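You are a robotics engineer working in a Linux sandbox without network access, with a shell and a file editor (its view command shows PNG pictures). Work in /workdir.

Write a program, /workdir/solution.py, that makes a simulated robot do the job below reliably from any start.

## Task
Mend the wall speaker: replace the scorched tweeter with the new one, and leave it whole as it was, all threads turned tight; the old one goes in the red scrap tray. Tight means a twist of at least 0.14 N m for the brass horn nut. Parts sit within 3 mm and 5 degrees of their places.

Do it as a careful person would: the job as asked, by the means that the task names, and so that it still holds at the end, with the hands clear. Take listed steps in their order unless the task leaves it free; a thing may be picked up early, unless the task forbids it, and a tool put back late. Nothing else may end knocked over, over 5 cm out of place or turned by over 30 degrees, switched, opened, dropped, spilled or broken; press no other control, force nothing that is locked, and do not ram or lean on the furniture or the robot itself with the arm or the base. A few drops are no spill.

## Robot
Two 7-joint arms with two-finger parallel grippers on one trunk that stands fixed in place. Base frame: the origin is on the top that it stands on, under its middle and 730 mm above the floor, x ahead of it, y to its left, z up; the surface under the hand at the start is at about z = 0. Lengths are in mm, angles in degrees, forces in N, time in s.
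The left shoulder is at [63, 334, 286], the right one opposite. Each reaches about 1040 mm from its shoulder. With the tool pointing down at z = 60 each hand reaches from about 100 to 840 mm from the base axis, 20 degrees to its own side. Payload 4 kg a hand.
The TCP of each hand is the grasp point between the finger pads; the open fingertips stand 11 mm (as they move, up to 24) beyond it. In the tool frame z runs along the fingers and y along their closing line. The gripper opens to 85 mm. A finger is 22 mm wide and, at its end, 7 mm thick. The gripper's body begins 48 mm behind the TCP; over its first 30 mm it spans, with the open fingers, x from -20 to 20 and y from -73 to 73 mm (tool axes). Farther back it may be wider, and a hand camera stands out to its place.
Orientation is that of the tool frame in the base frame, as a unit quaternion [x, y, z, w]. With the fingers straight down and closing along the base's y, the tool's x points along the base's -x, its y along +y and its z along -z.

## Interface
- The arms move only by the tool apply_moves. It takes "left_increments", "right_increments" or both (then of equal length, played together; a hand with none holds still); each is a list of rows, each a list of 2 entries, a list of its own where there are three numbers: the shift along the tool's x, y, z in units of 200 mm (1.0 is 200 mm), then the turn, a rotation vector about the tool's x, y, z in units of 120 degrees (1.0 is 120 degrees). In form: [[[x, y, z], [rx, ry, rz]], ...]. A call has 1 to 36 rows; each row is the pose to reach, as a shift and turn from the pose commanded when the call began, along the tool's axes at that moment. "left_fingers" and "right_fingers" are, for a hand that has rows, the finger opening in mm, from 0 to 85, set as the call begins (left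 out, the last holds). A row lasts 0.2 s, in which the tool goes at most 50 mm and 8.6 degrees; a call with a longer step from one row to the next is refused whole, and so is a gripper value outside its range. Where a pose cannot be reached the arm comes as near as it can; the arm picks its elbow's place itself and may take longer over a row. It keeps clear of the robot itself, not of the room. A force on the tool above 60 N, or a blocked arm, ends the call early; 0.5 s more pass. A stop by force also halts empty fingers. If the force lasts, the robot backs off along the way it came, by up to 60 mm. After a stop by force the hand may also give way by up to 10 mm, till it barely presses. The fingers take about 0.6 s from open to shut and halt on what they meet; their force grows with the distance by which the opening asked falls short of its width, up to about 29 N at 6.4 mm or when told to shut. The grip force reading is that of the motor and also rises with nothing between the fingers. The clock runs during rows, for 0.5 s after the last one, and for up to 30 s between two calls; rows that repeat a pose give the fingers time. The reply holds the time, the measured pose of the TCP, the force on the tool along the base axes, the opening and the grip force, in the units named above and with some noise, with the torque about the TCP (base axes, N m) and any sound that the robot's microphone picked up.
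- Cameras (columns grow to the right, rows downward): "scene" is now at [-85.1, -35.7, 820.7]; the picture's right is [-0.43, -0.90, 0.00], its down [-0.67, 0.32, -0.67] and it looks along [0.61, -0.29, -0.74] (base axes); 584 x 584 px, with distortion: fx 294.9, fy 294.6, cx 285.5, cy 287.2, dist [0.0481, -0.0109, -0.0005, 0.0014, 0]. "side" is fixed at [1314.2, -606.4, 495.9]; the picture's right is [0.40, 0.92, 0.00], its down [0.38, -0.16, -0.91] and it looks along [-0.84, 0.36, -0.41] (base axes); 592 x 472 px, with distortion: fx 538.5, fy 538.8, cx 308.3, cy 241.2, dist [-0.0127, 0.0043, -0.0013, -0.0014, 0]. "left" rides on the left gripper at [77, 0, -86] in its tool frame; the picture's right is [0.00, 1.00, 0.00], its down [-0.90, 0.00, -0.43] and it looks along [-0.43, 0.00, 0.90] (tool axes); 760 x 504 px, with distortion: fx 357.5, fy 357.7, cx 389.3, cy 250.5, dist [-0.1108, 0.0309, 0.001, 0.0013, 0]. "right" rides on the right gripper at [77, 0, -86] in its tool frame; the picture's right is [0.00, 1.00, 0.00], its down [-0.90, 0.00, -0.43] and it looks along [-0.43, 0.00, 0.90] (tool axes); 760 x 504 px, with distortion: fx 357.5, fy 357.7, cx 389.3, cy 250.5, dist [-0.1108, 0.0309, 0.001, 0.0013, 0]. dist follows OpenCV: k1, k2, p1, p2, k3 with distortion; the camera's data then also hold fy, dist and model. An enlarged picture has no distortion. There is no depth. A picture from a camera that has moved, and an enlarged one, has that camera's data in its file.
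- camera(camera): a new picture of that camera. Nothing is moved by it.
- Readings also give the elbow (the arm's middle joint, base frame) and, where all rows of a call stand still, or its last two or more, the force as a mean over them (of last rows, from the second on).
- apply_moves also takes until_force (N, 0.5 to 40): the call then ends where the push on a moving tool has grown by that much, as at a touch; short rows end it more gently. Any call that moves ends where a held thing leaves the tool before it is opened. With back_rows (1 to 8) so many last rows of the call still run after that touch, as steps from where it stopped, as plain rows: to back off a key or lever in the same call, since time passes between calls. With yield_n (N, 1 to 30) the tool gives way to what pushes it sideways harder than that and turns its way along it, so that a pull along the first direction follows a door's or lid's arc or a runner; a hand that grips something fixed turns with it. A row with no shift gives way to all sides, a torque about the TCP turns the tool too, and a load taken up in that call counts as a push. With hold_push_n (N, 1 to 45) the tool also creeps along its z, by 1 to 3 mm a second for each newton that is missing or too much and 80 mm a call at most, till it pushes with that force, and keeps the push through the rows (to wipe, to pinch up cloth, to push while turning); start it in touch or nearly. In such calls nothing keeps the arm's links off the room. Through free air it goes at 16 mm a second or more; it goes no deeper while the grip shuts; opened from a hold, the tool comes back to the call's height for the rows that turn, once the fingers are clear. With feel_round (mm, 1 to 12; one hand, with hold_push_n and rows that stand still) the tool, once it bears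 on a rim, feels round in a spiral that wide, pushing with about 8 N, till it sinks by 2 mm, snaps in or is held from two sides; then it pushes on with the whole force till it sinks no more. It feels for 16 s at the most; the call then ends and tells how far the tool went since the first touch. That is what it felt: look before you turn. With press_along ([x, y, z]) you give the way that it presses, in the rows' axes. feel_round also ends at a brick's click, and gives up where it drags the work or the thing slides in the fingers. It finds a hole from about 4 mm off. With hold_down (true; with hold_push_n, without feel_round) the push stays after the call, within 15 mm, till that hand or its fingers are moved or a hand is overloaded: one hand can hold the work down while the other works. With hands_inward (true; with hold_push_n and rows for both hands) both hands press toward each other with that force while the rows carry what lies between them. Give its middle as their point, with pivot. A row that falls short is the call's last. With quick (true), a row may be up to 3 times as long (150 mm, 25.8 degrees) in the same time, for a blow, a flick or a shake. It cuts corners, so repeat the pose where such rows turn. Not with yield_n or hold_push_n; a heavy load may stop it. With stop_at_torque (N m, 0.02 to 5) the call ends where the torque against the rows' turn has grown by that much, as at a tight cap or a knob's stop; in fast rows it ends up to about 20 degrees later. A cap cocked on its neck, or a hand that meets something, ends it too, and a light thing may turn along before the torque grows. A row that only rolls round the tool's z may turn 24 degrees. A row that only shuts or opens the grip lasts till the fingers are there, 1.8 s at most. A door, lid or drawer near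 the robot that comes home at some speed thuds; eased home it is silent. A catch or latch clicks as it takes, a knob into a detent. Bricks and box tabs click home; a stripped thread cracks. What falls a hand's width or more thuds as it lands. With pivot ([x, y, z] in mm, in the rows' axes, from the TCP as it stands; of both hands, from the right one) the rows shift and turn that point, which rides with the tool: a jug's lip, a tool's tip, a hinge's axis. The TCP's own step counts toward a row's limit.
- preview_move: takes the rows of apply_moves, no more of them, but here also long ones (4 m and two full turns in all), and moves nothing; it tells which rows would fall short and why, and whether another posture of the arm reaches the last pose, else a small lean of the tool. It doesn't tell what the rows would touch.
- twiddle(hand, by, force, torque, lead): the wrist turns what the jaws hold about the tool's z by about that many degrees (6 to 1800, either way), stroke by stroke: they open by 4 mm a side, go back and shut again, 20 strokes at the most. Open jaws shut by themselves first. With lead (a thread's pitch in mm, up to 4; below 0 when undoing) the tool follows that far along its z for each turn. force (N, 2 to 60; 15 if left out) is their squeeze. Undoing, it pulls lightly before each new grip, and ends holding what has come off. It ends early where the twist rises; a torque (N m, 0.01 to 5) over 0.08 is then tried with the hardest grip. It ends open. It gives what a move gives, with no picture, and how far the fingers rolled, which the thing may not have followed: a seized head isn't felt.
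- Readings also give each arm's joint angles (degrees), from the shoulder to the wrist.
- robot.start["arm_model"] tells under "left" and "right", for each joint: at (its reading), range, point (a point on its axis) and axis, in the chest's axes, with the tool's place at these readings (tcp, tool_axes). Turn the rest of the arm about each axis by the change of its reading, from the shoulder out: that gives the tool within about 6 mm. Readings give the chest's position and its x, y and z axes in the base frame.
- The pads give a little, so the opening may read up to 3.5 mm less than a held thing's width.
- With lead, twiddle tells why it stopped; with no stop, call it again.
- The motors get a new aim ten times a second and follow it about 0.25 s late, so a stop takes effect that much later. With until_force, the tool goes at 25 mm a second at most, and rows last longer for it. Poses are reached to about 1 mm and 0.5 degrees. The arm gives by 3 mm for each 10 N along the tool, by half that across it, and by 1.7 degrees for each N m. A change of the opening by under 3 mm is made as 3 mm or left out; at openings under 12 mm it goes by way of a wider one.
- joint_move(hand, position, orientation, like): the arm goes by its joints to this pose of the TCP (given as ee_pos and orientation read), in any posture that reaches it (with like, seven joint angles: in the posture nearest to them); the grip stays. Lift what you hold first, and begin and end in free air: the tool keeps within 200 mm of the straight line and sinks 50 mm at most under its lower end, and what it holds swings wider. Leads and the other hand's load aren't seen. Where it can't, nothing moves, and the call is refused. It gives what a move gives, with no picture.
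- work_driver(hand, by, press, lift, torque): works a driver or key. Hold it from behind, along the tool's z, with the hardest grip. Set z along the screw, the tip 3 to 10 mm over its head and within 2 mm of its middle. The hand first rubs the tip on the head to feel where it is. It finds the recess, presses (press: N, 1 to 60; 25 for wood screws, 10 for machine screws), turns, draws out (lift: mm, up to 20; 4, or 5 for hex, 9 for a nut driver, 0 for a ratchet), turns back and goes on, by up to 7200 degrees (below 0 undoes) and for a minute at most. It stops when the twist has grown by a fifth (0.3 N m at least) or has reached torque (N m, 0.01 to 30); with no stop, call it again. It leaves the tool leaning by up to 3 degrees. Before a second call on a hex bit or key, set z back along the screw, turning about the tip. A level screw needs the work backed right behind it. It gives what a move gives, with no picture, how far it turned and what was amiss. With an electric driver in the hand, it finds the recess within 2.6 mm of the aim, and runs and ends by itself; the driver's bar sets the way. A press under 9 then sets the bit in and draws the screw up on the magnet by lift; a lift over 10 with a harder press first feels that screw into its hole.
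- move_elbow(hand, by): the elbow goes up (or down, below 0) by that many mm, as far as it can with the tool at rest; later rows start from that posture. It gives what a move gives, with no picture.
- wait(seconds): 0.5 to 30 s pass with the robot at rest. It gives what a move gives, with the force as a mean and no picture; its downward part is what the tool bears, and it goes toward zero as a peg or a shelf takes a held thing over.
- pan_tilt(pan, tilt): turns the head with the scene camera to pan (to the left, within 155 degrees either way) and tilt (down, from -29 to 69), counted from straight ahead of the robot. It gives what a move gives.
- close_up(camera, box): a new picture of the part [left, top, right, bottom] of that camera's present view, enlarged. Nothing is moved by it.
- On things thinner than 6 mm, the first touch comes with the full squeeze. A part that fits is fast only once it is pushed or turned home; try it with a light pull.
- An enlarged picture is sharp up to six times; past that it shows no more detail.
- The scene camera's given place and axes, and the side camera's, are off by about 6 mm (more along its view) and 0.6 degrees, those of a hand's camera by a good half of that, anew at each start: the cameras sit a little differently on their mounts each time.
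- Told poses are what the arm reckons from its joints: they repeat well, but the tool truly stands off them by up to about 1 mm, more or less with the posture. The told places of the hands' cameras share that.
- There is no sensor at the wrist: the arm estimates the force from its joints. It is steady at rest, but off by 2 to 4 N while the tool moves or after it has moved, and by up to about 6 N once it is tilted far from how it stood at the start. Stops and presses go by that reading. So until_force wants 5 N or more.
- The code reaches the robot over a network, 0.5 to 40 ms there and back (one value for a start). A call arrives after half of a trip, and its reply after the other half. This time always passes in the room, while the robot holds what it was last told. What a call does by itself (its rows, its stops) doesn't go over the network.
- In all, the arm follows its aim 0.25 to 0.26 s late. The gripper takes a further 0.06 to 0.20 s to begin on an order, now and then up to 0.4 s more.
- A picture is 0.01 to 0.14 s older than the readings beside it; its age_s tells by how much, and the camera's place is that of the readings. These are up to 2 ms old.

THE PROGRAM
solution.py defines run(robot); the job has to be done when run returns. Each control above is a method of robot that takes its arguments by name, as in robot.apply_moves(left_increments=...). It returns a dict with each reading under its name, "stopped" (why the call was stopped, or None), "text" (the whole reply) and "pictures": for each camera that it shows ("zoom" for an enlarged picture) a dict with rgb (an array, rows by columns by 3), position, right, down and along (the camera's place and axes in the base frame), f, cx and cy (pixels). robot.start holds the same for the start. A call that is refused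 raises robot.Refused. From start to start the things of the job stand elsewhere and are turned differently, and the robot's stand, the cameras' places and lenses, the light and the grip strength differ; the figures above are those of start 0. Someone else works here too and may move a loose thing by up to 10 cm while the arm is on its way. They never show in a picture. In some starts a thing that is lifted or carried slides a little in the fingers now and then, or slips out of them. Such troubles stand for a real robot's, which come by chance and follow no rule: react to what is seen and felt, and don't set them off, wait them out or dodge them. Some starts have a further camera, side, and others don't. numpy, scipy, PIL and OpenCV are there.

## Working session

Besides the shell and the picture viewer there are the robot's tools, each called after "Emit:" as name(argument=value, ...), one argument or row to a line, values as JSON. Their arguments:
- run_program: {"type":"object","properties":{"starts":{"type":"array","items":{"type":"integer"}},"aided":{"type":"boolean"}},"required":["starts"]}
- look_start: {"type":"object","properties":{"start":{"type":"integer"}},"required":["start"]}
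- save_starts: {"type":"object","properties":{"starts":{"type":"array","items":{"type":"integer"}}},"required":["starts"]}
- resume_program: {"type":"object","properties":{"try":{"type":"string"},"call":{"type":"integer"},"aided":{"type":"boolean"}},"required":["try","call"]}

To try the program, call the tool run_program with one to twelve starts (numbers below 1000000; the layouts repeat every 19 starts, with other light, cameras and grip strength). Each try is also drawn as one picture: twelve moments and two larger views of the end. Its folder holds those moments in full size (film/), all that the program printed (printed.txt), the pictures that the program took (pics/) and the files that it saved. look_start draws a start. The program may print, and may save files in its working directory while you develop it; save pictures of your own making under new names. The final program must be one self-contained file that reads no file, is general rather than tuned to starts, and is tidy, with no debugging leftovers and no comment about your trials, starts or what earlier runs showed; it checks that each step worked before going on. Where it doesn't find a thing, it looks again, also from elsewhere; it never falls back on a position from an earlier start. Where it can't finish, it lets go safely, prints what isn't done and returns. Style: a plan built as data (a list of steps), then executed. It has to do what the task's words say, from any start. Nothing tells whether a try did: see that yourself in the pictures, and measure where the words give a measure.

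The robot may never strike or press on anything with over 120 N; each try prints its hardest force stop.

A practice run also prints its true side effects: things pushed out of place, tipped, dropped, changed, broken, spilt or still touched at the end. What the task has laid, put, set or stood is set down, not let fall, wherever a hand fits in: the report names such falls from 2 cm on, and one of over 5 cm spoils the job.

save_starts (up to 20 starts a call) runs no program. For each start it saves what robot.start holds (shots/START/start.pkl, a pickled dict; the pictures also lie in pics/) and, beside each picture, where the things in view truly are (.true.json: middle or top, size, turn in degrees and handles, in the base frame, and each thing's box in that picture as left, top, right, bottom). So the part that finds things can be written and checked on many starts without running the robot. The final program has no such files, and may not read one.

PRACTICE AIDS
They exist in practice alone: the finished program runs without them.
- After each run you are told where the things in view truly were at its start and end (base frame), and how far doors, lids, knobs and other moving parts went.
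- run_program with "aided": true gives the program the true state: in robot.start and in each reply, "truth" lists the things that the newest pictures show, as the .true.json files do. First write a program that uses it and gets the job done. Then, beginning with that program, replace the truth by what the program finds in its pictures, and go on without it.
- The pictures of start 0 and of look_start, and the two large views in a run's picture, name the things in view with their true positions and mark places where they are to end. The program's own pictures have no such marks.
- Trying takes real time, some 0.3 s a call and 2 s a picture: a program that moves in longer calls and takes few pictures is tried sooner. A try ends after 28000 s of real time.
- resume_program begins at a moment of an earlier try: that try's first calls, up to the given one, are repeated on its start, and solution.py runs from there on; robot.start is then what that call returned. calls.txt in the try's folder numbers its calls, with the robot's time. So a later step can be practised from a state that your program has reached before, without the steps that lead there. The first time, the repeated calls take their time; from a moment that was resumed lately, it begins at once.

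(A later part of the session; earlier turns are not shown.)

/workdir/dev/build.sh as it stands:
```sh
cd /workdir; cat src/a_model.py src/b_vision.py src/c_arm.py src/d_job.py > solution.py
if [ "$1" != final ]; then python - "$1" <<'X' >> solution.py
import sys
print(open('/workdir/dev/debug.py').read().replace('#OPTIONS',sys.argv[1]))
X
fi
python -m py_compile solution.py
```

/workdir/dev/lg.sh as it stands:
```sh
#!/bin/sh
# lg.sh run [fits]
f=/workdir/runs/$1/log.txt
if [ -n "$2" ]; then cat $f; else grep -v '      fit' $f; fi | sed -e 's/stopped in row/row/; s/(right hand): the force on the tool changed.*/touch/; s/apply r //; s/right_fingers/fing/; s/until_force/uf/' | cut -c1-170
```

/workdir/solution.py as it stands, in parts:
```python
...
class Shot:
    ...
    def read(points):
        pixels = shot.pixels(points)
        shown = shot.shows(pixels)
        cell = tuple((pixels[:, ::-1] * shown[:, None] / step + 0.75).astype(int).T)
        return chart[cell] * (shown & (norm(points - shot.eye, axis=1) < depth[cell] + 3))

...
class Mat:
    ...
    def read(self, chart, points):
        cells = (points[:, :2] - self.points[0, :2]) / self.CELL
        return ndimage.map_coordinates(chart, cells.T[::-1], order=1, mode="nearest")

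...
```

```bash
cd /workdir; sh dev/lg.sh 056_start433 | head -120 | cut -c1-190
```

```text
=== step 9 call 232
> fit_part spacer ring
> best_grasp spacer ring
      pinch 0 [78.6 -118.4 31.0 y-75.0 t-0.0 0.0] 76 cpu 0.3
> in_the_way spacer ring
> approach spacer ring
  c233 t772 [99.0 -123.5 120.5 y-90.3 t0.2 0.1] o66.4 F [-0.9, 0.4, -2.1] q3 0 q5 0 q7 36   
  c234 t774 [78.8 -118.6 130.9 y-75.5 t-0.2 0.1] o76.3 F [-1.8, -0.6, -1.2] q3 -3 q5 3 q7 51 {'fing': 76.0}  
  c235 PIC 57 zoom 1.0
> review
      REVIEW 114.8 [('second nut', '[122.0 45.9 10.0 y0.0 t-0.0 -0.0]'), ('horn plate', '[94.1 -162.0 10.0 y-90.9 t0.0 0.0]')]
> best_grasp spacer ring
      pinch 0 [97.7 -120.7 31.0 y-90.0 t0.0 0.0] 76 cpu 6.3
> in_the_way spacer ring
> best_grasp horn plate
      pinch 0 [94.1 -162.0 48.0 y-0.9 t0.0 0.0] 78 cpu 0.2
## IN THE WAY horn plate
> best_grasp horn plate
      pinch 0 [94.1 -162.0 48.0 y-0.9 t0.0 0.0] 78 cpu 0.1
> approach horn plate
  c236 t784 [78.9 -118.5 210.5 y-75.5 t-0.2 0.3] o76.3 F [-1.1, -1.3, -2.2] q3 -4 q5 3 q7 51   
  c237 t789 joint r [93.9 -161.8 209.6 y-0.8 t-0.2 -0.1] o76.3 F [-0.9, -1.6, -2.1] q3 0 q5 0 q7 124   
  c238 t790 [94.0 -161.8 148.1 y-0.9 t-0.1 0.0] o79.6 F [-0.8, -0.8, -0.9] q3 0 q5 0 q7 124 {'fing': 78.0}  
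  c239 PIC 58 zoom 1.0
> review
  c240 t792 [93.1 -161.7 79.9 y-0.9 t-0.1 0.0] o79.6 F [-1.5, -0.8, -0.7] q3 0 q5 0 q7 124   
  c241 PIC 59 zoom 1.0
  c242 t793 [93.1 -161.8 77.9 y-0.9 t-0.1 0.0] o79.2 F [-1.9, -0.2, -2.1] q3 0 q5 0 q7 124   
  c243 t796 [93.1 -162.3 47.5 y-0.9 t-0.2 -0.1] o79.2 F [-1.1, -1.1, -1.1] q3 0 q5 0 q7 124 {'uf': 6}  
  c244 PIC 60 zoom 1.0
> close_on horn plate
  c245 t798 [93.3 -162.6 48.2 y-0.9 t-0.1 0.0] o54.0 F [0.8, -0.5, -0.8] q3 0 q5 0 q7 124 {'fing': 0.0}  
  c246 PIC 61 zoom 1.0
     grip [ 0.35 -0.02 38.21] lean 0.1 seen [ 0.46 -0.03 37.74]
  c247 t800 [93.2 -162.4 60.3 y-0.9 t-0.1 0.0] o54.0 F [-2.4, -0.1, -2.5] q3 0 q5 0 q7 124 {'uf': 25}  
> free_spot horn plate
      [197.6 -70.3 10.0 y-0.0 t-0.0 0.0] tool [197.6 -70.0 48.2 y-90.1 t-0.1 -0.1] cpu 0.9
  c248 t802 [93.2 -162.2 80.0 y-0.9 t-0.1 0.0] o54.0 F [-2.5, -0.9, -2.4] q3 0 q5 0 q7 124   
  c249 t806 [197.5 -70.4 108.7 y-90.1 t-0.0 -0.3] o54.0 F [-0.7, -1.2, -3.1] q3 24 q5 -18 q7 48   
  c250 PIC 62 zoom 1.0
> review
> put
  c251 t807 [197.1 -70.2 70.5 y-90.1 t-0.0 -0.3] o54.0 F [-1.7, -1.4, -1.7] q3 22 q5 -20 q7 49   
> check_grip
  c252 PIC 63 zoom 1.0
     grip [ 0.35 -0.02 38.21] lean 0.1 seen [ 0.46 -0.03 37.74]
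  c253 t808 [197.4 -70.3 62.8 y-90.1 t-0.1 -0.1] o54.0 F [1.2, -1.0, -1.8] q3 21 q5 -20 q7 50   
  c254 t809 [197.0 -70.2 58.0 y-90.1 t-0.0 -0.3] o54.0 F [-1.0, -0.6, -1.9] q3 21 q5 -21 q7 50 {'uf': 5} STOP row 4 touch
  c255 t811 [197.5 -70.3 48.4 y-90.1 t-0.1 -0.0] o54.0 F [-0.2, -1.4, 0.5] q3 20 q5 -21 q7 50 {'uf': 5} STOP row 6 touch
  c256 t812 [197.4 -70.4 48.4 y-90.1 t0.0 -0.1] o54.0 F [-0.1, -2.1, 0.9] q3 20 q5 -21 q7 50 {'uf': 5} STOP row 3 touch
> let_go
  c257 t813 [197.4 -69.9 48.3 y-90.1 t0.0 -0.1] o68.0 F [-0.5, -1.8, -0.6] q3 20 q5 -21 q7 50 {'fing': 68.0}  
  c258 t814 [197.7 -69.8 78.0 y-90.0 t0.0 -0.1] o68.0 F [-1.5, -1.0, -1.0] q3 22 q5 -19 q7 48   
  c259 t816 [197.5 -69.4 123.7 y-90.1 t0.0 -0.1] o68.0 F [-2.4, -0.9, -3.1] q3 23 q5 -16 q7 46   
  c260 PIC 64 zoom 1.0
> best_grasp spacer ring
      pinch 0 [97.5 -130.4 31.0 y-90.0 t0.0 0.0] 76 cpu 0.1
> in_the_way spacer ring
> approach spacer ring
  c261 t818 [98.3 -130.0 131.0 y-90.0 t-0.2 0.2] o76.0 F [-0.6, 1.0, -0.7] q3 23 q5 -18 q7 49 {'fing': 76.0}  
  c262 PIC 65 zoom 1.0
> review
  c263 t820 [97.8 -129.5 63.1 y-90.0 t-0.2 0.2] o76.0 F [0.2, -1.2, -1.0] q3 21 q5 -19 q7 50   
  c264 PIC 66 zoom 1.0
  c265 t821 [97.9 -129.3 60.9 y-90.0 t-0.2 0.2] o76.0 F [-0.6, -0.2, -0.9] q3 21 q5 -19 q7 50   
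  c266 t824 [97.9 -129.1 30.2 y-90.1 t-0.2 0.2] o76.0 F [-2.0, -1.2, -1.6] q3 21 q5 -21 q7 51 {'uf': 6}  
  c267 PIC 67 zoom 1.0
> close_on spacer ring
  c268 t825 [97.8 -129.3 30.6 y-90.1 t-0.2 0.2] o51.7 F [-2.0, -1.2, -1.7] q3 21 q5 -21 q7 51 {'fing': 0.0}  
  c269 PIC 68 zoom 1.6
     grip [ 0.31 -0.07 20.63] lean 0.3 seen [ 0.81 -0.07 20.2 ]
  c270 t827 [98.3 -129.1 42.7 y-90.0 t-0.1 0.2] o51.7 F [0.3, -1.9, -2.2] q3 21 q5 -20 q7 51 {'uf': 25}  
> insert spacer ring
  c271 t829 [98.5 -129.3 160.2 y-90.1 t-0.2 0.2] o51.7 F [-1.0, -1.3, -1.6] q3 24 q5 -17 q7 48   
  c272 t832 [0.7 0.5 160.6 y-90.1 t-0.2 0.2] o51.7 F [-2.6, -0.3, -1.1] q3 24 q5 -17 q7 65   
  c273 t833 [0.6 1.2 134.7 y-90.1 t-0.1 0.2] o51.7 F [0.4, 0.8, -2.3] q3 23 q5 -17 q7 66   
  c274 PIC 69 zoom 1.0
> check_grip
  c275 PIC 70 zoom 1.6
     grip [ 0.31 -0.07 20.63] lean 0.3 seen [ 0.81 -0.07 20.2 ]
  c276 t834 [0.2 0.6 117.7 y-90.1 t-0.2 0.2] o51.7 F [-1.2, -0.6, -0.4] q3 23 q5 -18 q7 66   
  c277 t837 [-0.1 0.3 102.5 y-90.0 t-0.1 0.2] o51.7 F [-0.2, 0.4, 2.4] q3 22 q5 -18 q7 66 {'uf': 5}  
  c278 t839 [-0.2 0.2 102.4 y-90.0 t0.1 0.3] o51.7 F [0.6, -0.5, 3.3] q3 22 q5 -18 q7 66   
> let_go
  c279 t840 [0.0 0.3 102.4 y-90.0 t0.1 0.3] o66.4 F [0.4, -0.1, -2.5] q3 22 q5 -18 q7 66 {'fing': 66.0}  
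  c280 t842 [0.3 1.0 129.0 y-90.0 t-0.4 0.3] o66.4 F [-0.5, -2.6, -2.4] q3 22 q5 -17 q7 65   
  c281 t843 [0.5 0.3 173.9 y-90.0 t-0.4 0.3] o66.4 F [-1.2, -2.4, -2.5] q3 23 q5 -15 q7 64   
> check_seated spacer ring
  c282 t844 [0.1 0.3 180.4 y-90.0 t-0.0 0.1] o66.4 F [-0.8, -1.0, 0.2] q3 23 q5 -15 q7 64   
  c283 PIC 71 zoom 1.0
=== step 10 call 283
> fit_part horn plate
> best_grasp horn plate
      pinch 0 [197.8 -70.7 48.0 y-90.0 t-0.0 0.0] 78 cpu 0.1
> in_the_way horn plate
> approach horn plate
  c284 t847 [198.2 -69.8 148.1 y-90.0 t-0.0 0.1] o78.5 F [-1.4, -1.1, 0.1] q3 22 q5 -14 q7 44 {'fing': 78.0}  
  c285 PIC 72 zoom 1.0
> review
      REVIEW 4.1 [('old tweeter', '[241.6 47.3 14.0 y-0.0 t0.0 0.0]')]
  c286 t849 [198.0 -70.5 79.8 y-90.0 t-0.0 0.1] o78.5 F [-1.1, -0.6, 0.0] q3 20 q5 -18 q7 47   
  c287 PIC 73 zoom 1.0
  c288 t850 [198.0 -70.3 77.9 y-90.0 t-0.0 0.1] o78.5 F [-2.4, -1.4, -0.1] q3 20 q5 -18 q7 47   
  c289 t853 [198.0 -69.8 47.8 y-90.0 t-0.0 0.1] o78.5 F [-1.4, -0.3, -0.4] q3 19 q5 -19 q7 48 {'uf': 6}  
  c290 PIC 74 zoom 1.0
> close_on horn plate
  c291 t855 [198.0 -69.7 47.7 y-90.0 t-0.0 0.1] o54.0 F [-2.5, -0.1, 0.6] q3 19 q5 -19 q7 48 {'fing': 0.0}  
  c292 PIC 75 zoom 1.0
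     grip [ 0.87 -0.12 37.64] lean 0.2 seen [ 0.94 -0.12 37.37]
  c293 t857 [198.2 -69.9 60.2 y-90.0 t0.0 0.3] o54.0 F [-0.7, -1.0, -0.6] q3 19 q5 -18 q7 48 {'uf': 25}  
> insert horn plate
  c294 t860 [198.4 -70.0 159.6 y-90.0 t-0.0 0.1] o54.0 F [-2.0, -2.1, -2.1] q3 23 q5 -14 q7 44   
  c295 t863 [0.0 1.1 171.0 y-90.0 t-0.0 0.1] o54.0 F [-1.5, -0.7, -1.5] q3 23 q5 -16 q7 65   
  c296 PIC 76 zoom 1.0
> check_grip
  c297 PIC 77 zoom 1.0
     grip [ 0.87 -0.12 37.64] lean 0.2 seen [ 0.94 -0.12 37.37]
  c298 t864 [0.2 0.8 154.2 y-90.1 t-0.0 0.1] o54.0 F [-1.9, 0.5, -0.4] q3 22 q5 -16 q7 65   
  c299 t869 [-0.3 1.0 107.7 y-90.1 t-0.0 0.1] o54.0 F [-1.7, 0.1, -1.4] q3 21 q5 -17 q7 66 {'uf': 5} STOP row 21 touch
  c300 t870 [-0.6 0.7 107.7 y-90.1 t-0.0 0.1] o54.0 F [-1.0, -1.7, -1.0] q3 21 q5 -17 q7 66 {'uf': 5} STOP row 2 touch
```

View /workdir/runs/056_start433/film.png

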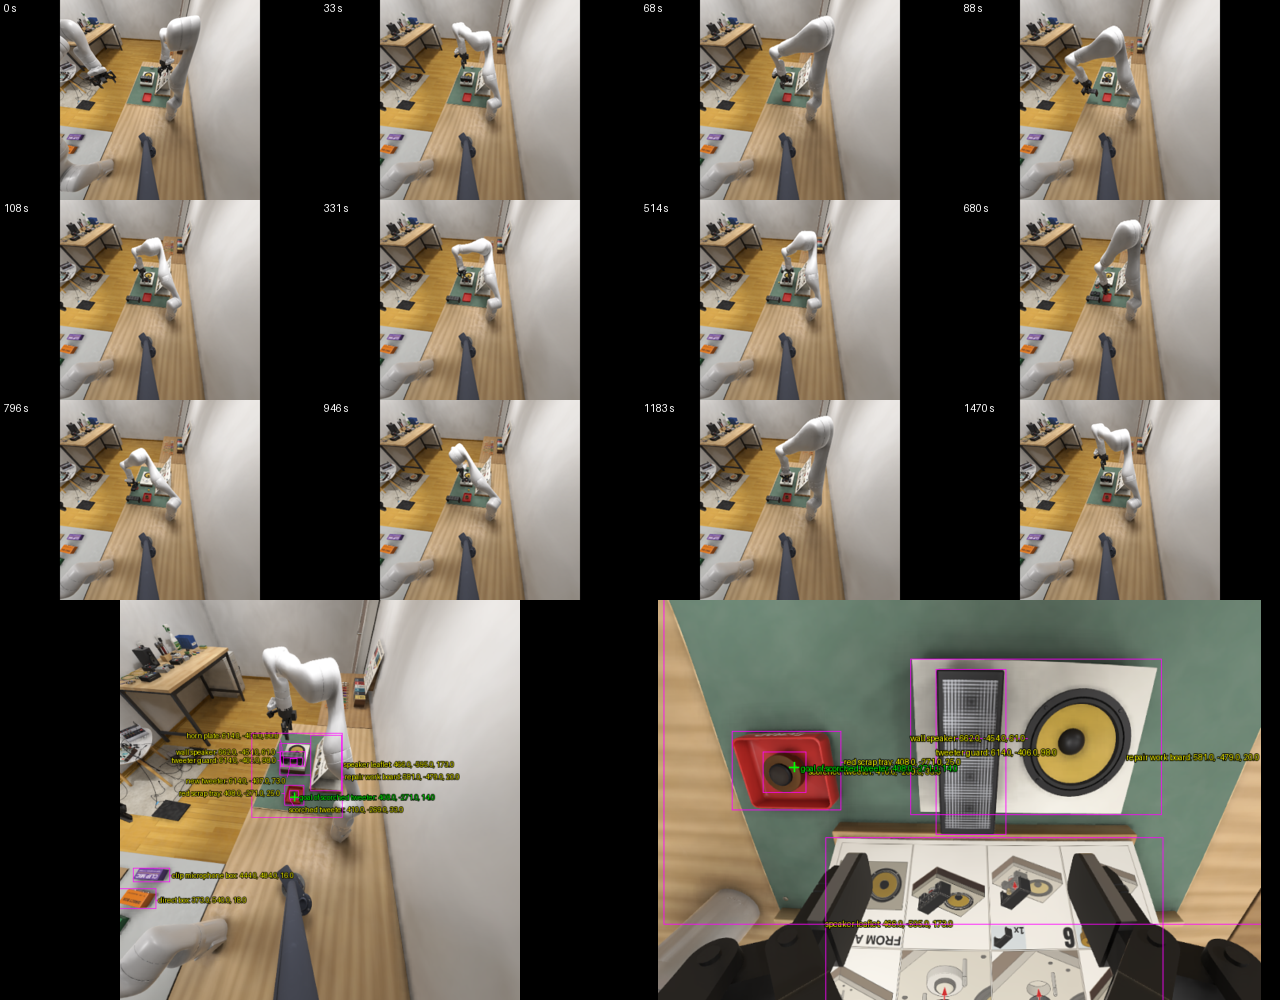

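```bash
cd /workdir; sh dev/build.sh final; cp -r src src_056; cp solution.py solution_056_clean.py; wc solution.py; awk 'length>120' solution.py | wc -l; python - <<'X'
import ast,re,collections
src=open('/workdir/solution.py').read()
t=ast.parse(src)
words=collections.Counter(re.findall(r'[A-Za-z_][A-Za-z_0-9]*',src))
names=set()
for n in ast.walk(t):
    if isinstance(n,(ast.FunctionDef,ast.ClassDef)): names.add(n.name)
    if isinstance(n,ast.Name) and isinstance(n.ctx,ast.Store): names.add(n.id)
    if isinstance(n,ast.alias): names.add((n.asname or n.name))
    if isinstance(n,ast.Attribute) and isinstance(n.ctx,ast.Store): names.add(n.attr)
print([n for n in names if words[n]<2])
X
grep -n -E 'open\(|pickle|truth|print\(|start [0-9]|trial|debug' solution.py; grep -n '#' solution.py | cut -c1-140; sed -n 1,40p solution.py
```

```text
 1786 10280 86688 solution.py
0
['run']
1770:            print(f"{describe(step)}: {trouble}")
1777:        print("Not done: the work mat is not to be seen")
1782:            print("Not done:", "; ".join(map(describe, PLAN[index:])))
1786:    print("The speaker is mended.")
25:# ---------------------------------------------------------------------------------------- poses
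90:# --------------------------------------------------------------------------------------- shapes
147:# A place to hold a part by: its frame, the width between the pads, how far the TCP stays back
148:# from it, how far below it the fingertips may go, and the headings and tilts of the tool.
242:# `seat` is where a part's origin lies in the speaker's frame once it is fitted, `entry` how far
243:# above that it first meets its hole or stud, and `slant` how far the hand may lean to fit it.
377:# --------------------------------------------------------------------------------------- vision
380:# Brightness, green against purple and red against blue; shadows change the first most.
383:# How freely a fit may shift and turn a body along and about its axes x, y and z.
744:# ------------------------------------------------------------------------------------------ arm
911:# ------------------------------------------------------------------------------------------ job
916:# Room under a carried part, in case it slides in the fingers.
918:# Where to aim beside the measured place when a part does not go in at once.
922:# Places in the speaker's frame from which the hand camera covers the bench.
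925:# `hold` is the tool's pose in the part's frame, `opening` that of the fingers as they come.
1018:    # What is where
1070:    # Moving about
1120:    # Seeing things
1256:    # Taking and putting
1580:    # The steps
1708:    # When a step has gone wrong
"""Replace the scorched tweeter of a wall speaker.

Every thing of the job is modelled as a few coloured blocks and drums. The models serve to find
the things in the pictures of the hand camera, to measure how a part sits in the fingers and to
keep the hand clear of its surroundings. Lengths are in mm, angles in degrees; a pose is a
4 x 4 matrix in the base frame.
"""
import math
from collections import namedtuple
from contextlib import suppress
from functools import lru_cache
from itertools import chain, product

import cv2
import numpy as np
from scipy import ndimage
from scipy.optimize import least_squares
from scipy.spatial.transform import Rotation


class Trouble(Exception):
    """A step went wrong, and may be tried again."""


# ---------------------------------------------------------------------------------------- poses

inv = np.linalg.inv
norm = np.linalg.norm
UP = np.array([0, 0, 1.0])


def pose(at=(0, 0, 0), turn=(0, 0, 0)):
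    """The pose with this position and this rotation vector."""
    result = np.eye(4)
    result[:3, :3] = Rotation.from_rotvec(np.array(turn, float), degrees=True).as_matrix()
    result[:3, 3] = at
    return result


def frame(at, axes):
```

```bash
cd /workdir; cat src/c_arm.py
```

```text
# ------------------------------------------------------------------------------------------ arm

class Arm:
    """One arm: its moves, its readings and its camera."""

    def __init__(self, robot, hand):
        self.robot, self.hand, self.reply = robot, hand, robot.start
        model = robot.start["arm_model"][hand]
        joints = np.array([*model["point"], model["tcp"]])
        self.shoulder = np.array(robot.start["chest position"]) + (*joints[0, :2], joints[1, 2])
        self.links = norm(np.diff(joints[1::2], axis=0), axis=1)
        self.reach = self.links[:2].sum() - 22
        self.senses = np.resize([np.sign(model["axis"][0][2]), 1], 7)
        self.bias = np.zeros(3)
        self.aim = self.pose
        self.load = 0
        self.mount, self.balance = NOMINAL_MOUNT, None
        self.whole_view = None

    def read(self, what):
        return self.reply[f"{self.hand}_{what}"]

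    @property
    def pose(self):
        axes = Rotation.from_quat(self.read("orientation")).as_matrix()
        return frame(np.array(self.read("ee_pos")) + self.bias, axes)

    @property
    def opening(self):
        return round(self.read("opening"))

    def bearing(self, point):
        return heading(point - self.shoulder)

    def wrist(self, tool):
        return carried(tool, (0, 0, -self.links[2])) - self.shoulder

    def reaches(self, tool):
        return 300 < norm(self.wrist(tool)) < self.reach and (abs(self.posture(tool)[4:]) < (120, 110, 165)).all()

    def lifted(self, tool, level):
        """A pose raised to this level at least, and drawn in if that takes it out of reach."""
        high = shift(z=max(0, level - tool[2, 3])) @ tool
        wrist = self.wrist(high)
        return shift(*min(0, self.reach - norm(wrist)) * unit(wrist * (1, 1, 0))) @ high

    def sway(self, tool):
        """How far the tool leans to the side of the arm."""
        return 90 - angle_between(tool[:3, 2], np.cross(UP, unit(self.wrist(tool) * (1, 1, 0))))

    def posture(self, tool):
        """Joint angles for this pose with the elbow straight up."""
        upper, lower, _ = self.links
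        wrist = self.wrist(tool)
        span = min(norm(wrist), upper + lower - 1)
        lift = math.acos((upper ** 2 + span ** 2 - lower ** 2) / (2 * upper * span))
        shoulder = 90 - math.degrees(math.asin(wrist[2] / norm(wrist)) + lift)
        elbow = math.degrees(math.acos((span ** 2 - upper ** 2 - lower ** 2) / (2 * upper * lower)))
        hand = (spin(z=heading(wrist)) @ spin(y=shoulder + elbow)).T @ tool
        return self.senses * (heading(wrist), shoulder, 0, elbow,
                              -heading(hand[:3, 2]), angle_between(hand[:3, 2], UP), heading(hand[2]))

    def call(self, control, goal=None, **arguments):
        """Run a control of the robot, keep track of the commanded pose, and notice a lost load."""
        self.reply = getattr(self.robot, control)(**arguments)
        short = goal is None or self.reply["stopped"] or norm((goal - self.pose)[:3, 3]) > 4
        self.aim = self.pose if short else goal
        if self.load and (self.read("opening") < self.load - 6 or "left the tool" in (self.reply["stopped"] or "")):
            raise Trouble("the part has slipped from the fingers")
        return self.reply["stopped"]

    def move(self, goal, stride=30, rest=0, opening=None, **options):
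        """Go straight to a pose, `stride` in a row. Returns why it stopped short, if it did."""
        start, step = self.aim, inv(self.aim) @ goal
        count = max(1, math.ceil(norm(step[:3, 3]) / stride), math.ceil(norm(turn_of(step)) / 7))
        if opening is not None:
            options[f"{self.hand}_fingers"] = float(min(opening, 85))
        return self.follow([between(start, goal, min(k / count, 1))
                            for k in range(1, count + rest + 1)], **options)

    def follow(self, path, **options):
        for first in range(0, len(path), 36):
            leg = path[first:first + 36]
            steps = [inv(self.aim) @ row for row in leg]
            options[f"{self.hand}_increments"] = [
                [(row[:3, 3] / 200).tolist(), (turn_of(row) / 120).tolist()] for row in steps]
            if self.call("apply_moves", leg[-1], **options):
                return self.reply["stopped"]
        return None

    def go(self, goal, **options):
        """A move through free air, which has to arrive."""
        stopped = self.move(goal, **options)
        if stopped or norm(self.pose[:3, 3] - goal[:3, 3]) > 6:
            self.aim = self.pose
            raise Trouble(f"the hand did not arrive: {stopped or 'out of reach'}")

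    def swing(self, goal):
        """Go to a pose by the joints, into the posture with the elbow up; if there is no direct
        way, then by an upright pose half way."""
        def by_joints(tool):
            self.call("joint_move", tool, hand=self.hand, position=(tool[:3, 3] - self.bias).tolist(),
                      orientation=Rotation.from_matrix(tool[:3, :3]).as_quat().tolist(),
                      like=self.posture(tool).tolist())

        try:
            by_joints(goal)
        except self.robot.Refused:
            middle = between(self.aim, goal, 0.5)[:3, 3]
            by_joints(self.lifted(aimed(middle, self.bearing(middle)), 0))
            by_joints(goal)

    def centre(self, goal):
        """Go to a pose, and take out what is left of the error, most of all sideways."""
        self.go(goal, stride=10, rest=2)
        for _ in range(3):
            error = (goal - self.pose)[:3, 3]
            if norm(error * (1, 1, 0.5)) < 0.7:
                break
            self.go(shift(*(error - 0.3 * unit(error))) @ self.aim, rest=2)
        self.aim[:3, 3] = goal[:3, 3]

    def feel_to(self, goal, force=5):
        """Go slowly until the hand touches. Tells whether it did; a stop counts as a touch only
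        if the hand gets no farther when it tries again."""
        reached = None
        while self.move(goal, stride=2.5, until_force=force):
            left = norm(goal[:3, 3] - self.pose[:3, 3])
            if reached is not None and left > reached - 1.2:
                return True
            reached = left
        return False

    def press(self, depth):
        """Aim this far below what the hand rests on, and come back: some 1.5 N for each mm."""
        self.follow([shift(z=-depth * share) @ self.aim for share in (0.3, 0.6, 0.8, 1, 1, 1, 0.5, 0, 0)])
        return self.reply["text"]

    def fingers(self, opening):
        self.load = 0
        self.move(self.aim, opening=opening, rest=1)

    def twiddle(self, by, lead, **options):
        return self.call("twiddle", hand=self.hand, by=by, lead=lead, force=20, **options)

    def look(self, at=None):
        """A picture of the hand camera, enlarged about some points if they are small in it."""
        picture = None
        if at is not None:
            pixels = self.whole_view.pixels(carried(self.whole_view.tool @ inv(self.pose), at))
            size = np.array(self.whole_view.rgb.shape[1::-1])
            share = max(0.3, ((np.ptp(pixels, axis=0) + 70) / size).max())
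            if share < 0.7:
                corner = np.clip(pixels.min(0) + np.ptp(pixels, axis=0) / 2 - share * size / 2,
                                 0, size - share * size)
                box = [int(side) for side in (*corner, *(corner + share * size))]
                picture = self.robot.close_up(camera=self.hand, box=box)["pictures"]["zoom"]
        whole = picture is None
        if whole:
            picture = self.robot.camera(camera=self.hand)["pictures"][self.hand]
        shot = Shot(picture, self.mount, self.balance, self.opening)
        if whole:
            self.whole_view = shot
        self.bias += 0.3 * (shot.tool - self.pose)[:3, 3]
        return shot
```

Emit:
run_program(
  starts=[500,501,502,503,504,505,506,507,508,509,510,511],
)

```text
start 500: the program ran to its end; ended at 1299 s after 368 calls; force stops 0; side effects: none; picture: runs/057_start500/film.png
truly, at the start (base frame, mm): new tweeter middle [926.0, -560.0, 29.0], turned 151.0 degrees; tweeter spacer ring middle [615.0, -406.0, 88.0], turned 135.0 degrees; horn plate middle [615.0, -406.0, 90.0], turned 135.0 degrees; brass horn nut middle [649.0, -372.0, 110.0], turned 135.0 degrees; brass horn nut middle [581.0, -440.0, 110.0], turned 135.0 degrees; tweeter guard middle [615.0, -406.0, 98.0], turned 135.0 degrees; scorched tweeter middle [615.0, -406.0, 73.0], turned 135.0 degrees; horn scrap top [408.0, -271.0, 14.0], turned 135.0 degrees; speaker leaflet middle [466.0, -595.0, 173.0], turned 135.0 degrees; repair work board middle [581.0, -479.0, 20.0], turned 135.0 degrees; red scrap tray middle [408.0, -271.0, 25.0], turned 135.0 degrees; wall speaker middle [663.0, -454.0, 61.0], turned 135.0 degrees
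truly, at the end (base frame, mm): new tweeter middle [615.0, -407.0, 73.0], turned -148.0 degrees; tweeter spacer ring middle [615.0, -406.0, 88.0], turned 135.0 degrees; horn plate middle [614.0, -408.0, 90.0], turned 135.0 degrees; brass horn nut middle [648.0, -373.0, 110.0], turned 67.0 degrees; brass horn nut middle [580.0, -441.0, 110.0], turned 112.0 degrees; tweeter guard middle [614.0, -407.0, 98.0], turned 135.0 degrees; scorched tweeter middle [410.0, -268.0, 33.0], turned 135.0 degrees; horn scrap top [408.0, -271.0, 14.0], turned 135.0 degrees; wall speaker middle [662.0, -455.0, 61.0], turned 135.0 degrees; speaker leaflet middle [466.0, -595.0, 173.0], turned 135.0 degrees; repair work board middle [581.0, -479.0, 20.0], turned 135.0 degrees; red scrap tray middle [408.0, -271.0, 25.0], turned 135.0 degrees; clip microphone box middle [444.0, 484.0, 16.0], turned 49.0 degrees; direct box middle [373.0, 540.0, 18.0], turned 42.0 degrees
The speaker is mended.

start 501: the program ran to its end; ended at 1368 s after 396 calls; force stops 0; side effects: none; picture: runs/057_start501/film.png
truly, at the start (base frame, mm): new tweeter middle [926.0, -563.0, 29.0], turned 63.0 degrees; tweeter spacer ring middle [615.0, -406.0, 88.0], turned 135.0 degrees; horn plate middle [615.0, -406.0, 90.0], turned 135.0 degrees; brass horn nut middle [649.0, -372.0, 110.0], turned 135.0 degrees; brass horn nut middle [581.0, -440.0, 110.0], turned 135.0 degrees; tweeter guard middle [615.0, -406.0, 98.0], turned 135.0 degrees; scorched tweeter middle [615.0, -406.0, 73.0], turned 135.0 degrees; horn scrap top [408.0, -271.0, 14.0], turned 135.0 degrees; speaker leaflet middle [466.0, -595.0, 173.0], turned 135.0 degrees; repair work board middle [581.0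, -479.0, 20.0], turned 135.0 degrees; red scrap tray middle [408.0, -271.0, 25.0], turned 135.0 degrees; wall speaker middle [663.0, -454.0, 61.0], turned 135.0 degrees
truly, at the end (base frame, mm): new tweeter middle [614.0, -406.0, 73.0], turned 108.0 degrees; tweeter spacer ring middle [615.0, -406.0, 88.0], turned 135.0 degrees; horn plate middle [614.0, -406.0, 90.0], turned 135.0 degrees; brass horn nut middle [648.0, -372.0, 110.0], turned 10.0 degrees; brass horn nut middle [580.0, -440.0, 110.0], turned 66.0 degrees; tweeter guard middle [614.0, -406.0, 98.0], turned 135.0 degrees; scorched tweeter middle [412.0, -268.0, 33.0], turned 137.0 degrees; horn scrap top [408.0, -271.0, 14.0], turned 135.0 degrees; wall speaker middle [662.0, -454.0, 61.0], turned 135.0 degrees; speaker leaflet middle [466.0, -595.0, 173.0], turned 135.0 degrees; repair work board middle [581.0, -479.0, 20.0], turned 135.0 degrees; red scrap tray middle [408.0, -271.0, 25.0], turned 135.0 degrees; clip microphone box middle [444.0, 484.0, 16.0], turned 49.0 degrees; direct box middle [373.0, 540.0, 18.0], turned 42.0 degrees
lay aside guard: the part has slipped from the fingers
The speaker is mended.

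start 502: the program ran to its end; ended at 1263 s after 351 calls; force stops 0; side effects: none; picture: runs/057_start502/film.png
truly, at the start (base frame, mm): new tweeter middle [780.0, -658.0, 29.0], turned 15.0 degrees; tweeter spacer ring middle [615.0, -406.0, 88.0], turned 135.0 degrees; horn plate middle [615.0, -406.0, 90.0], turned 135.0 degrees; brass horn nut middle [649.0, -372.0, 110.0], turned 135.0 degrees; brass horn nut middle [581.0, -440.0, 110.0], turned 135.0 degrees; tweeter guard middle [615.0, -406.0, 98.0], turned 135.0 degrees; scorched tweeter middle [615.0, -406.0, 73.0], turned 135.0 degrees; horn scrap top [408.0, -271.0, 14.0], turned 135.0 degrees; speaker leaflet middle [466.0, -595.0, 173.0], turned 135.0 degrees; repair work board middle [581.0, -479.0, 20.0], turned 135.0 degrees; red scrap tray middle [408.0, -271.0, 25.0], turned 135.0 degrees; wall speaker middle [663.0, -454.0, 61.0], turned 135.0 degrees
truly, at the end (base frame, mm): new tweeter middle [614.0, -406.0, 73.0], turned 59.0 degrees; tweeter spacer ring middle [615.0, -405.0, 88.0], turned 150.0 degrees; horn plate middle [615.0, -406.0, 90.0], turned 136.0 degrees; brass horn nut middle [648.0, -372.0, 110.0], turned 68.0 degrees; brass horn nut middle [580.0, -440.0, 110.0], turned -43.0 degrees; tweeter guard middle [614.0, -406.0, 98.0], turned 135.0 degrees; scorched tweeter middle [410.0, -268.0, 33.0], turned 135.0 degrees; horn scrap top [408.0, -271.0, 14.0], turned 135.0 degrees; wall speaker middle [662.0, -454.0, 61.0], turned 135.0 degrees; speaker leaflet middle [466.0, -595.0, 173.0], turned 135.0 degrees; repair work board middle [581.0, -479.0, 20.0], turned 135.0 degrees; red scrap tray middle [408.0, -271.0, 25.0], turned 135.0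 degrees; clip microphone box middle [444.0, 484.0, 16.0], turned 49.0 degrees; direct box middle [373.0, 540.0, 18.0], turned 42.0 degrees
The speaker is mended.

start 503: the program ran to its end; ended at 1289 s after 376 calls; force stops 0; side effects: none; picture: runs/057_start503/film.png
truly, at the start (base frame, mm): new tweeter middle [834.0, -658.0, 29.0], turned -59.0 degrees; tweeter spacer ring middle [615.0, -406.0, 88.0], turned 135.0 degrees; horn plate middle [615.0, -406.0, 90.0], turned 135.0 degrees; brass horn nut middle [649.0, -372.0, 110.0], turned 135.0 degrees; brass horn nut middle [581.0, -440.0, 110.0], turned 135.0 degrees; tweeter guard middle [615.0, -406.0, 98.0], turned 135.0 degrees; scorched tweeter middle [615.0, -406.0, 73.0], turned 135.0 degrees; horn scrap top [408.0, -271.0, 14.0], turned 135.0 degrees; speaker leaflet middle [466.0, -595.0, 173.0], turned 135.0 degrees; repair work board middle [581.0, -479.0, 20.0], turned 135.0 degrees; red scrap tray middle [408.0, -271.0, 25.0], turned 135.0 degrees
truly, at the end (base frame, mm): new tweeter middle [614.0, -407.0, 73.0], turned 0.0 degrees; tweeter spacer ring middle [614.0, -406.0, 88.0], turned 135.0 degrees; horn plate middle [614.0, -406.0, 90.0], turned 135.0 degrees; brass horn nut middle [647.0, -372.0, 110.0], turned 26.0 degrees; brass horn nut middle [580.0, -441.0, 110.0], turned 10.0 degrees; tweeter guard middle [614.0, -406.0, 98.0], turned 135.0 degrees; scorched tweeter middle [406.0, -272.0, 33.0], turned 135.0 degrees; horn scrap top [408.0, -271.0, 14.0], turned 135.0 degrees; wall speaker middle [662.0, -454.0, 61.0], turned 135.0 degrees; speaker leaflet middle [466.0, -595.0, 173.0], turned 135.0 degrees; repair work board middle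 [581.0, -479.0, 20.0], turned 135.0 degrees; red scrap tray middle [408.0, -271.0, 25.0], turned 135.0 degrees; clip microphone box middle [444.0, 484.0, 16.0], turned 49.0 degrees; direct box middle [373.0, 540.0, 18.0], turned 42.0 degrees
The speaker is mended.

start 504: the program ran to its end; ended at 1326 s after 380 calls; force stops 0; side effects: none; picture: runs/057_start504/film.png
truly, at the start (base frame, mm): new tweeter middle [837.0, -633.0, 29.0], turned -57.0 degrees; tweeter spacer ring middle [614.0, -407.0, 88.0], turned 135.0 degrees; horn plate middle [614.0, -407.0, 90.0], turned 135.0 degrees; brass horn nut middle [648.0, -373.0, 110.0], turned 135.0 degrees; brass horn nut middle [581.0, -441.0, 110.0], turned 135.0 degrees; tweeter guard middle [614.0, -407.0, 98.0], turned 135.0 degrees; scorched tweeter middle [614.0, -407.0, 73.0], turned 135.0 degrees; horn scrap top [408.0, -271.0, 14.0], turned 135.0 degrees; speaker leaflet middle [465.0, -595.0, 173.0], turned 135.0 degrees; repair work board middle [581.0, -479.0, 20.0], turned 135.0 degrees; wall speaker middle [663.0, -455.0, 61.0], turned 135.0 degrees; red scrap tray middle [408.0, -271.0, 25.0], turned 135.0 degrees
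truly, at the end (base frame, mm): new tweeter middle [614.0, -407.0, 73.0], turned -119.0 degrees; tweeter spacer ring middle [614.0, -407.0, 88.0], turned 105.0 degrees; horn plate middle [615.0, -406.0, 90.0], turned 135.0 degrees; brass horn nut middle [648.0, -372.0, 110.0], turned 68.0 degrees; brass horn nut middle [580.0, -440.0, 110.0], turned 16.0 degrees; tweeter guard middle [614.0, -406.0, 98.0], turned 135.0 degrees; scorched tweeter middle [409.0, -270.0, 33.0], turned 135.0 degrees; horn scrap top [408.0, -271.0, 14.0], turned 135.0 degrees; wall speaker middle [662.0, -454.0, 61.0], turned 135.0 degrees; speaker leaflet middle [465.0, -595.0, 173.0], turned 135.0 degrees; repair work board middle [581.0, -479.0, 20.0], turned 135.0 degrees; red scrap tray middle [408.0, -271.0, 25.0], turned 135.0 degrees; clip microphone box middle [444.0, 484.0, 16.0], turned 49.0 degrees; direct box middle [373.0, 540.0, 18.0], turned 42.0 degrees
The speaker is mended.

start 505: the program ran to its end; ended at 1303 s after 372 calls; force stops 0; side effects: none; picture: runs/057_start505/film.png
truly, at the start (base frame, mm): new tweeter middle [784.0, -691.0, 29.0], turned 115.0 degrees; tweeter spacer ring middle [650.0, -442.0, 88.0], turned 135.0 degrees; horn plate middle [650.0, -442.0, 90.0], turned 135.0 degrees; brass horn nut middle [684.0, -408.0, 110.0], turned 135.0 degrees; brass horn nut middle [616.0, -476.0, 110.0], turned 135.0 degrees; tweeter guard middle [650.0, -442.0, 98.0], turned 135.0 degrees; scorched tweeter middle [650.0, -442.0, 73.0], turned 135.0 degrees; horn scrap top [443.0, -306.0, 14.0], turned 135.0 degrees; speaker leaflet middle [501.0, -630.0, 173.0], turned 135.0 degrees; red scrap tray middle [443.0, -306.0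, 25.0], turned 135.0 degrees; repair work board middle [617.0, -515.0, 20.0], turned 135.0 degrees; wall speaker middle [698.0, -490.0, 61.0], turned 135.0 degrees
truly, at the end (base frame, mm): new tweeter middle [650.0, -442.0, 73.0], turned 176.0 degrees; tweeter spacer ring middle [650.0, -441.0, 88.0], turned 135.0 degrees; horn plate middle [650.0, -443.0, 90.0], turned 135.0 degrees; brass horn nut middle [684.0, -408.0, 110.0], turned 67.0 degrees; brass horn nut middle [616.0, -476.0, 110.0], turned 71.0 degrees; tweeter guard middle [650.0, -442.0, 98.0], turned 135.0 degrees; scorched tweeter middle [446.0, -305.0, 33.0], turned 135.0 degrees; horn scrap top [444.0, -306.0, 14.0], turned 135.0 degrees; wall speaker middle [698.0, -490.0, 61.0], turned 135.0 degrees; speaker leaflet middle [501.0, -630.0, 173.0], turned 135.0 degrees; repair work board middle [617.0, -515.0, 20.0], turned 135.0 degrees; red scrap tray middle [444.0, -306.0, 25.0], turned 135.0 degrees; clip microphone box middle [479.0, 448.0, 16.0], turned 49.0 degrees; direct box middle [409.0, 505.0, 18.0], turned 42.0 degrees
The speaker is mended.

start 506: the program ran to its end; ended at 1306 s after 367 calls; force stops 0; side effects: none; picture: runs/057_start506/film.png
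truly, at the start (base frame, mm): new tweeter middle [800.0, -575.0, 29.0], turned 91.0 degrees; tweeter spacer ring middle [615.0, -406.0, 88.0], turned 135.0 degrees; horn plate middle [615.0, -406.0, 90.0], turned 135.0 degrees; brass horn nut middle [649.0, -372.0, 110.0], turned 135.0 degrees; brass horn nut middle [581.0, -440.0, 110.0], turned 135.0 degrees; tweeter guard middle [615.0, -406.0, 98.0], turned 135.0 degrees; scorched tweeter middle [615.0, -406.0, 73.0], turned 135.0 degrees; horn scrap top [408.0, -271.0, 14.0], turned 135.0 degrees; speaker leaflet middle [466.0, -595.0, 173.0], turned 135.0 degrees; red scrap tray middle [408.0, -271.0, 25.0], turned 135.0 degrees; repair work board middle [581.0, -479.0, 20.0], turned 135.0 degrees; wall speaker middle [663.0, -454.0, 61.0], turned 135.0 degrees
truly, at the end (base frame, mm): new tweeter middle [614.0, -406.0, 73.0], turned -179.0 degrees; tweeter spacer ring middle [615.0, -406.0, 88.0], turned -152.0 degrees; horn plate middle [615.0, -406.0, 90.0], turned 135.0 degrees; brass horn nut middle [648.0, -372.0, 110.0], turned 67.0 degrees; brass horn nut middle [580.0, -440.0, 110.0], turned 21.0 degrees; tweeter guard middle [614.0, -406.0, 98.0], turned 135.0 degrees; scorched tweeter middle [409.0, -269.0, 33.0], turned 135.0 degrees; horn scrap top [408.0, -271.0, 14.0], turned 135.0 degrees; wall speaker middle [662.0, -454.0, 61.0], turned 135.0 degrees; speaker leaflet middle [466.0, -595.0, 173.0], turned 135.0 degrees; repair work board middle [581.0, -479.0, 20.0], turned 135.0 degrees; red scrap tray middle [408.0, -271.0, 25.0], turned 135.0 degrees; clip microphone box middle [444.0, 484.0, 16.0], turned 49.0 degrees; direct box middle [373.0, 540.0, 18.0], turned 42.0 degrees
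The speaker is mended.

start 507: the program ran to its end; ended at 1270 s after 353 calls; force stops 0; side effects: none; picture: runs/057_start507/film.png
truly, at the start (base frame, mm): new tweeter middle [897.0, -559.0, 29.0], turned 179.0 degrees; tweeter spacer ring middle [614.0, -407.0, 88.0], turned 135.0 degrees; horn plate middle [614.0, -407.0, 90.0], turned 135.0 degrees; brass horn nut middle [648.0, -373.0, 110.0], turned 135.0 degrees; brass horn nut middle [581.0, -441.0, 110.0], turned 135.0 degrees; tweeter guard middle [614.0, -407.0, 98.0], turned 135.0 degrees; scorched tweeter middle [614.0, -407.0, 73.0], turned 135.0 degrees; horn scrap top [408.0, -271.0, 14.0], turned 135.0 degrees; speaker leaflet middle [465.0, -595.0, 173.0], turned 135.0 degrees; repair work board middle [581.0, -479.0, 20.0], turned 135.0 degrees; red scrap tray middle [408.0, -271.0, 25.0], turned 135.0 degrees
truly, at the end (base frame, mm): new tweeter middle [614.0, -406.0, 73.0], turned -122.0 degrees; tweeter spacer ring middle [614.0, -407.0, 88.0], turned 107.0 degrees; horn plate middle [614.0, -408.0, 90.0], turned 135.0 degrees; brass horn nut middle [648.0, -373.0, 110.0], turned 13.0 degrees; brass horn nut middle [580.0, -441.0, 110.0], turned 17.0 degrees; tweeter guard middle [614.0, -407.0, 98.0], turned 135.0 degrees; scorched tweeter middle [410.0, -268.0, 33.0], turned 135.0 degrees; horn scrap top [408.0, -271.0, 14.0], turned 135.0 degrees; wall speaker middle [662.0, -455.0, 61.0], turned 135.0 degrees; speaker leaflet middle [465.0, -595.0, 173.0], turned 135.0 degrees; repair work board middle [581.0, -479.0, 20.0], turned 135.0 degrees; red scrap tray middle [408.0, -271.0, 25.0], turned 135.0 degrees; clip microphone box middle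 [444.0, 484.0, 16.0], turned 49.0 degrees; direct box middle [373.0, 540.0, 18.0], turned 42.0 degrees
The speaker is mended.

start 508: the program ran to its end; ended at 1277 s after 369 calls; force stops 0; side effects: none; picture: runs/057_start508/film.png
truly, at the start (base frame, mm): new tweeter middle [887.0, -576.0, 29.0], turned 135.0 degrees; tweeter spacer ring middle [614.0, -407.0, 88.0], turned 135.0 degrees; horn plate middle [614.0, -407.0, 90.0], turned 135.0 degrees; brass horn nut middle [648.0, -373.0, 110.0], turned 135.0 degrees; brass horn nut middle [581.0, -441.0, 110.0], turned 135.0 degrees; tweeter guard middle [614.0, -407.0, 98.0], turned 135.0 degrees; scorched tweeter middle [614.0, -407.0, 73.0], turned 135.0 degrees; horn scrap top [408.0, -271.0, 14.0], turned 135.0 degrees; speaker leaflet middle [465.0, -595.0, 173.0], turned 135.0 degrees; repair work board middle [581.0, -479.0, 20.0], turned 135.0 degrees; wall speaker middle [663.0, -455.0, 61.0], turned 135.0 degrees; red scrap tray middle [408.0, -271.0, 25.0], turned 135.0 degrees
truly, at the end (base frame, mm): new tweeter middle [614.0, -406.0, 73.0], turned -164.0 degrees; tweeter spacer ring middle [614.0, -407.0, 88.0], turned 164.0 degrees; horn plate middle [614.0, -408.0, 90.0], turned 135.0 degrees; brass horn nut middle [648.0, -372.0, 110.0], turned 58.0 degrees; brass horn nut middle [580.0, -440.0, 110.0], turned 7.0 degrees; tweeter guard middle [614.0, -406.0, 98.0], turned 135.0 degrees; scorched tweeter middle [411.0, -269.0, 33.0], turned 135.0 degrees; horn scrap top [408.0, -271.0, 14.0], turned 135.0 degrees; wall speaker middle [662.0, -454.0, 61.0], turned 135.0 degrees; speaker leaflet middle [465.0, -595.0, 173.0], turned 135.0 degrees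; repair work board middle [581.0, -479.0, 20.0], turned 135.0 degrees; red scrap tray middle [408.0, -271.0, 25.0], turned 135.0 degrees; clip microphone box middle [444.0, 484.0, 16.0], turned 49.0 degrees; direct box middle [373.0, 540.0, 18.0], turned 42.0 degrees
The speaker is mended.

start 509: the program ran to its end; ended at 1284 s after 360 calls; force stops 0; side effects: none; picture: runs/057_start509/film.png
truly, at the start (base frame, mm): new tweeter middle [874.0, -676.0, 29.0], turned -164.0 degrees; tweeter spacer ring middle [615.0, -406.0, 88.0], turned 135.0 degrees; horn plate middle [615.0, -406.0, 90.0], turned 135.0 degrees; brass horn nut middle [649.0, -372.0, 110.0], turned 135.0 degrees; brass horn nut middle [581.0, -440.0, 110.0], turned 135.0 degrees; tweeter guard middle [615.0, -406.0, 98.0], turned 135.0 degrees; scorched tweeter middle [615.0, -406.0, 73.0], turned 135.0 degrees; horn scrap top [408.0, -271.0, 14.0], turned 135.0 degrees; speaker leaflet middle [466.0, -595.0, 173.0], turned 135.0 degrees; repair work board middle [581.0, -479.0, 20.0], turned 135.0 degrees; wall speaker middle [663.0, -454.0, 61.0], turned 135.0 degrees; red scrap tray middle [408.0, -271.0, 25.0], turned 135.0 degrees
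truly, at the end (base frame, mm): new tweeter middle [615.0, -407.0, 73.0], turned -104.0 degrees; tweeter spacer ring middle [615.0, -406.0, 88.0], turned 134.0 degrees; horn plate middle [614.0, -407.0, 90.0], turned 135.0 degrees; brass horn nut middle [648.0, -372.0, 110.0], turned 19.0 degrees; brass horn nut middle [580.0, -440.0, 110.0], turned 6.0 degrees; tweeter guard middle [614.0, -406.0, 98.0], turned 135.0 degrees; scorched tweeter middle [411.0, -269.0, 33.0], turned 135.0 degrees; horn scrap top [408.0, -271.0, 14.0], turned 135.0 degrees; wall speaker middle [662.0, -454.0, 61.0], turned 135.0 degrees; speaker leaflet middle [466.0, -595.0, 173.0], turned 135.0 degrees; repair work board middle [581.0, -479.0, 20.0], turned 135.0 degrees; red scrap tray middle [408.0, -271.0, 25.0], turned 135.0 degrees; clip microphone box middle [444.0, 484.0, 16.0], turned 49.0 degrees
The speaker is mended.

start 510: the program ran to its end; ended at 1291 s after 367 calls; force stops 0; side effects: none; picture: runs/057_start510/film.png
truly, at the start (base frame, mm): new tweeter middle [786.0, -685.0, 29.0], turned 72.0 degrees; tweeter spacer ring middle [615.0, -406.0, 88.0], turned 135.0 degrees; horn plate middle [615.0, -406.0, 90.0], turned 135.0 degrees; brass horn nut middle [649.0, -372.0, 110.0], turned 135.0 degrees; brass horn nut middle [581.0, -440.0, 110.0], turned 135.0 degrees; tweeter guard middle [615.0, -406.0, 98.0], turned 135.0 degrees; scorched tweeter middle [615.0, -406.0, 73.0], turned 135.0 degrees; horn scrap top [408.0, -271.0, 14.0], turned 135.0 degrees; speaker leaflet middle [466.0, -595.0, 173.0], turned 135.0 degrees; repair work board middle [581.0, -479.0, 20.0], turned 135.0 degrees; wall speaker middle [663.0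, -454.0, 61.0], turned 135.0 degrees; red scrap tray middle [408.0, -271.0, 25.0], turned 135.0 degrees
truly, at the end (base frame, mm): new tweeter middle [615.0, -405.0, 73.0], turned 131.0 degrees; tweeter spacer ring middle [614.0, -406.0, 88.0], turned 119.0 degrees; horn plate middle [615.0, -406.0, 90.0], turned 135.0 degrees; brass horn nut middle [648.0, -372.0, 110.0], turned 72.0 degrees; brass horn nut middle [580.0, -440.0, 110.0], turned 69.0 degrees; tweeter guard middle [614.0, -406.0, 98.0], turned 135.0 degrees; scorched tweeter middle [411.0, -268.0, 33.0], turned 135.0 degrees; horn scrap top [408.0, -271.0, 14.0], turned 135.0 degrees; wall speaker middle [662.0, -454.0, 61.0], turned 135.0 degrees; speaker leaflet middle [466.0, -595.0, 173.0], turned 135.0 degrees; repair work board middle [581.0, -479.0, 20.0], turned 135.0 degrees; red scrap tray middle [408.0, -271.0, 25.0], turned 135.0 degrees; clip microphone box middle [444.0, 484.0, 16.0], turned 49.0 degrees; direct box middle [373.0, 540.0, 18.0], turned 42.0 degrees
The speaker is mended.

start 511: the program ran to its end; ended at 1256 s after 357 calls; force stops 0; side effects: none; picture: runs/057_start511/film.png
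truly, at the start (base frame, mm): new tweeter middle [911.0, -542.0, 29.0], turned 126.0 degrees; tweeter spacer ring middle [650.0, -442.0, 88.0], turned 135.0 degrees; horn plate middle [650.0, -442.0, 90.0], turned 135.0 degrees; brass horn nut middle [684.0, -408.0, 110.0], turned 135.0 degrees; brass horn nut middle [616.0, -476.0, 110.0], turned 135.0 degrees; tweeter guard middle [650.0, -442.0, 98.0], turned 135.0 degrees; scorched tweeter middle [650.0, -442.0, 73.0], turned 135.0 degrees; horn scrap top [443.0, -306.0, 14.0], turned 135.0 degrees; speaker leaflet middle [501.0, -631.0, 173.0], turned 135.0 degrees; red scrap tray middle [443.0, -306.0, 25.0], turned 135.0 degrees; repair work board middle [617.0, -515.0, 20.0], turned 135.0 degrees; wall speaker middle [698.0, -490.0, 61.0], turned 135.0 degrees
truly, at the end (base frame, mm): new tweeter middle [649.0, -441.0, 73.0], turned 172.0 degrees; tweeter spacer ring middle [650.0, -441.0, 88.0], turned 106.0 degrees; horn plate middle [650.0, -441.0, 90.0], turned 135.0 degrees; brass horn nut middle [683.0, -407.0, 110.0], turned 13.0 degrees; brass horn nut middle [615.0, -475.0, 110.0], turned 91.0 degrees; tweeter guard middle [649.0, -441.0, 98.0], turned 135.0 degrees; scorched tweeter middle [445.0, -303.0, 33.0], turned 136.0 degrees; horn scrap top [443.0, -306.0, 14.0], turned 135.0 degrees; wall speaker middle [697.0, -489.0, 61.0], turned 135.0 degrees; speaker leaflet middle [501.0, -630.0, 173.0], turned 135.0 degrees; repair work board middle [617.0, -515.0, 20.0], turned 135.0 degrees; red scrap tray middle [443.0, -306.0, 25.0], turned 135.0 degrees; clip microphone box middle [479.0, 448.0, 16.0], turned 49.0 degrees; direct box middle [409.0, 505.0, 18.0], turned 42.0 degrees
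The speaker is mended.
```

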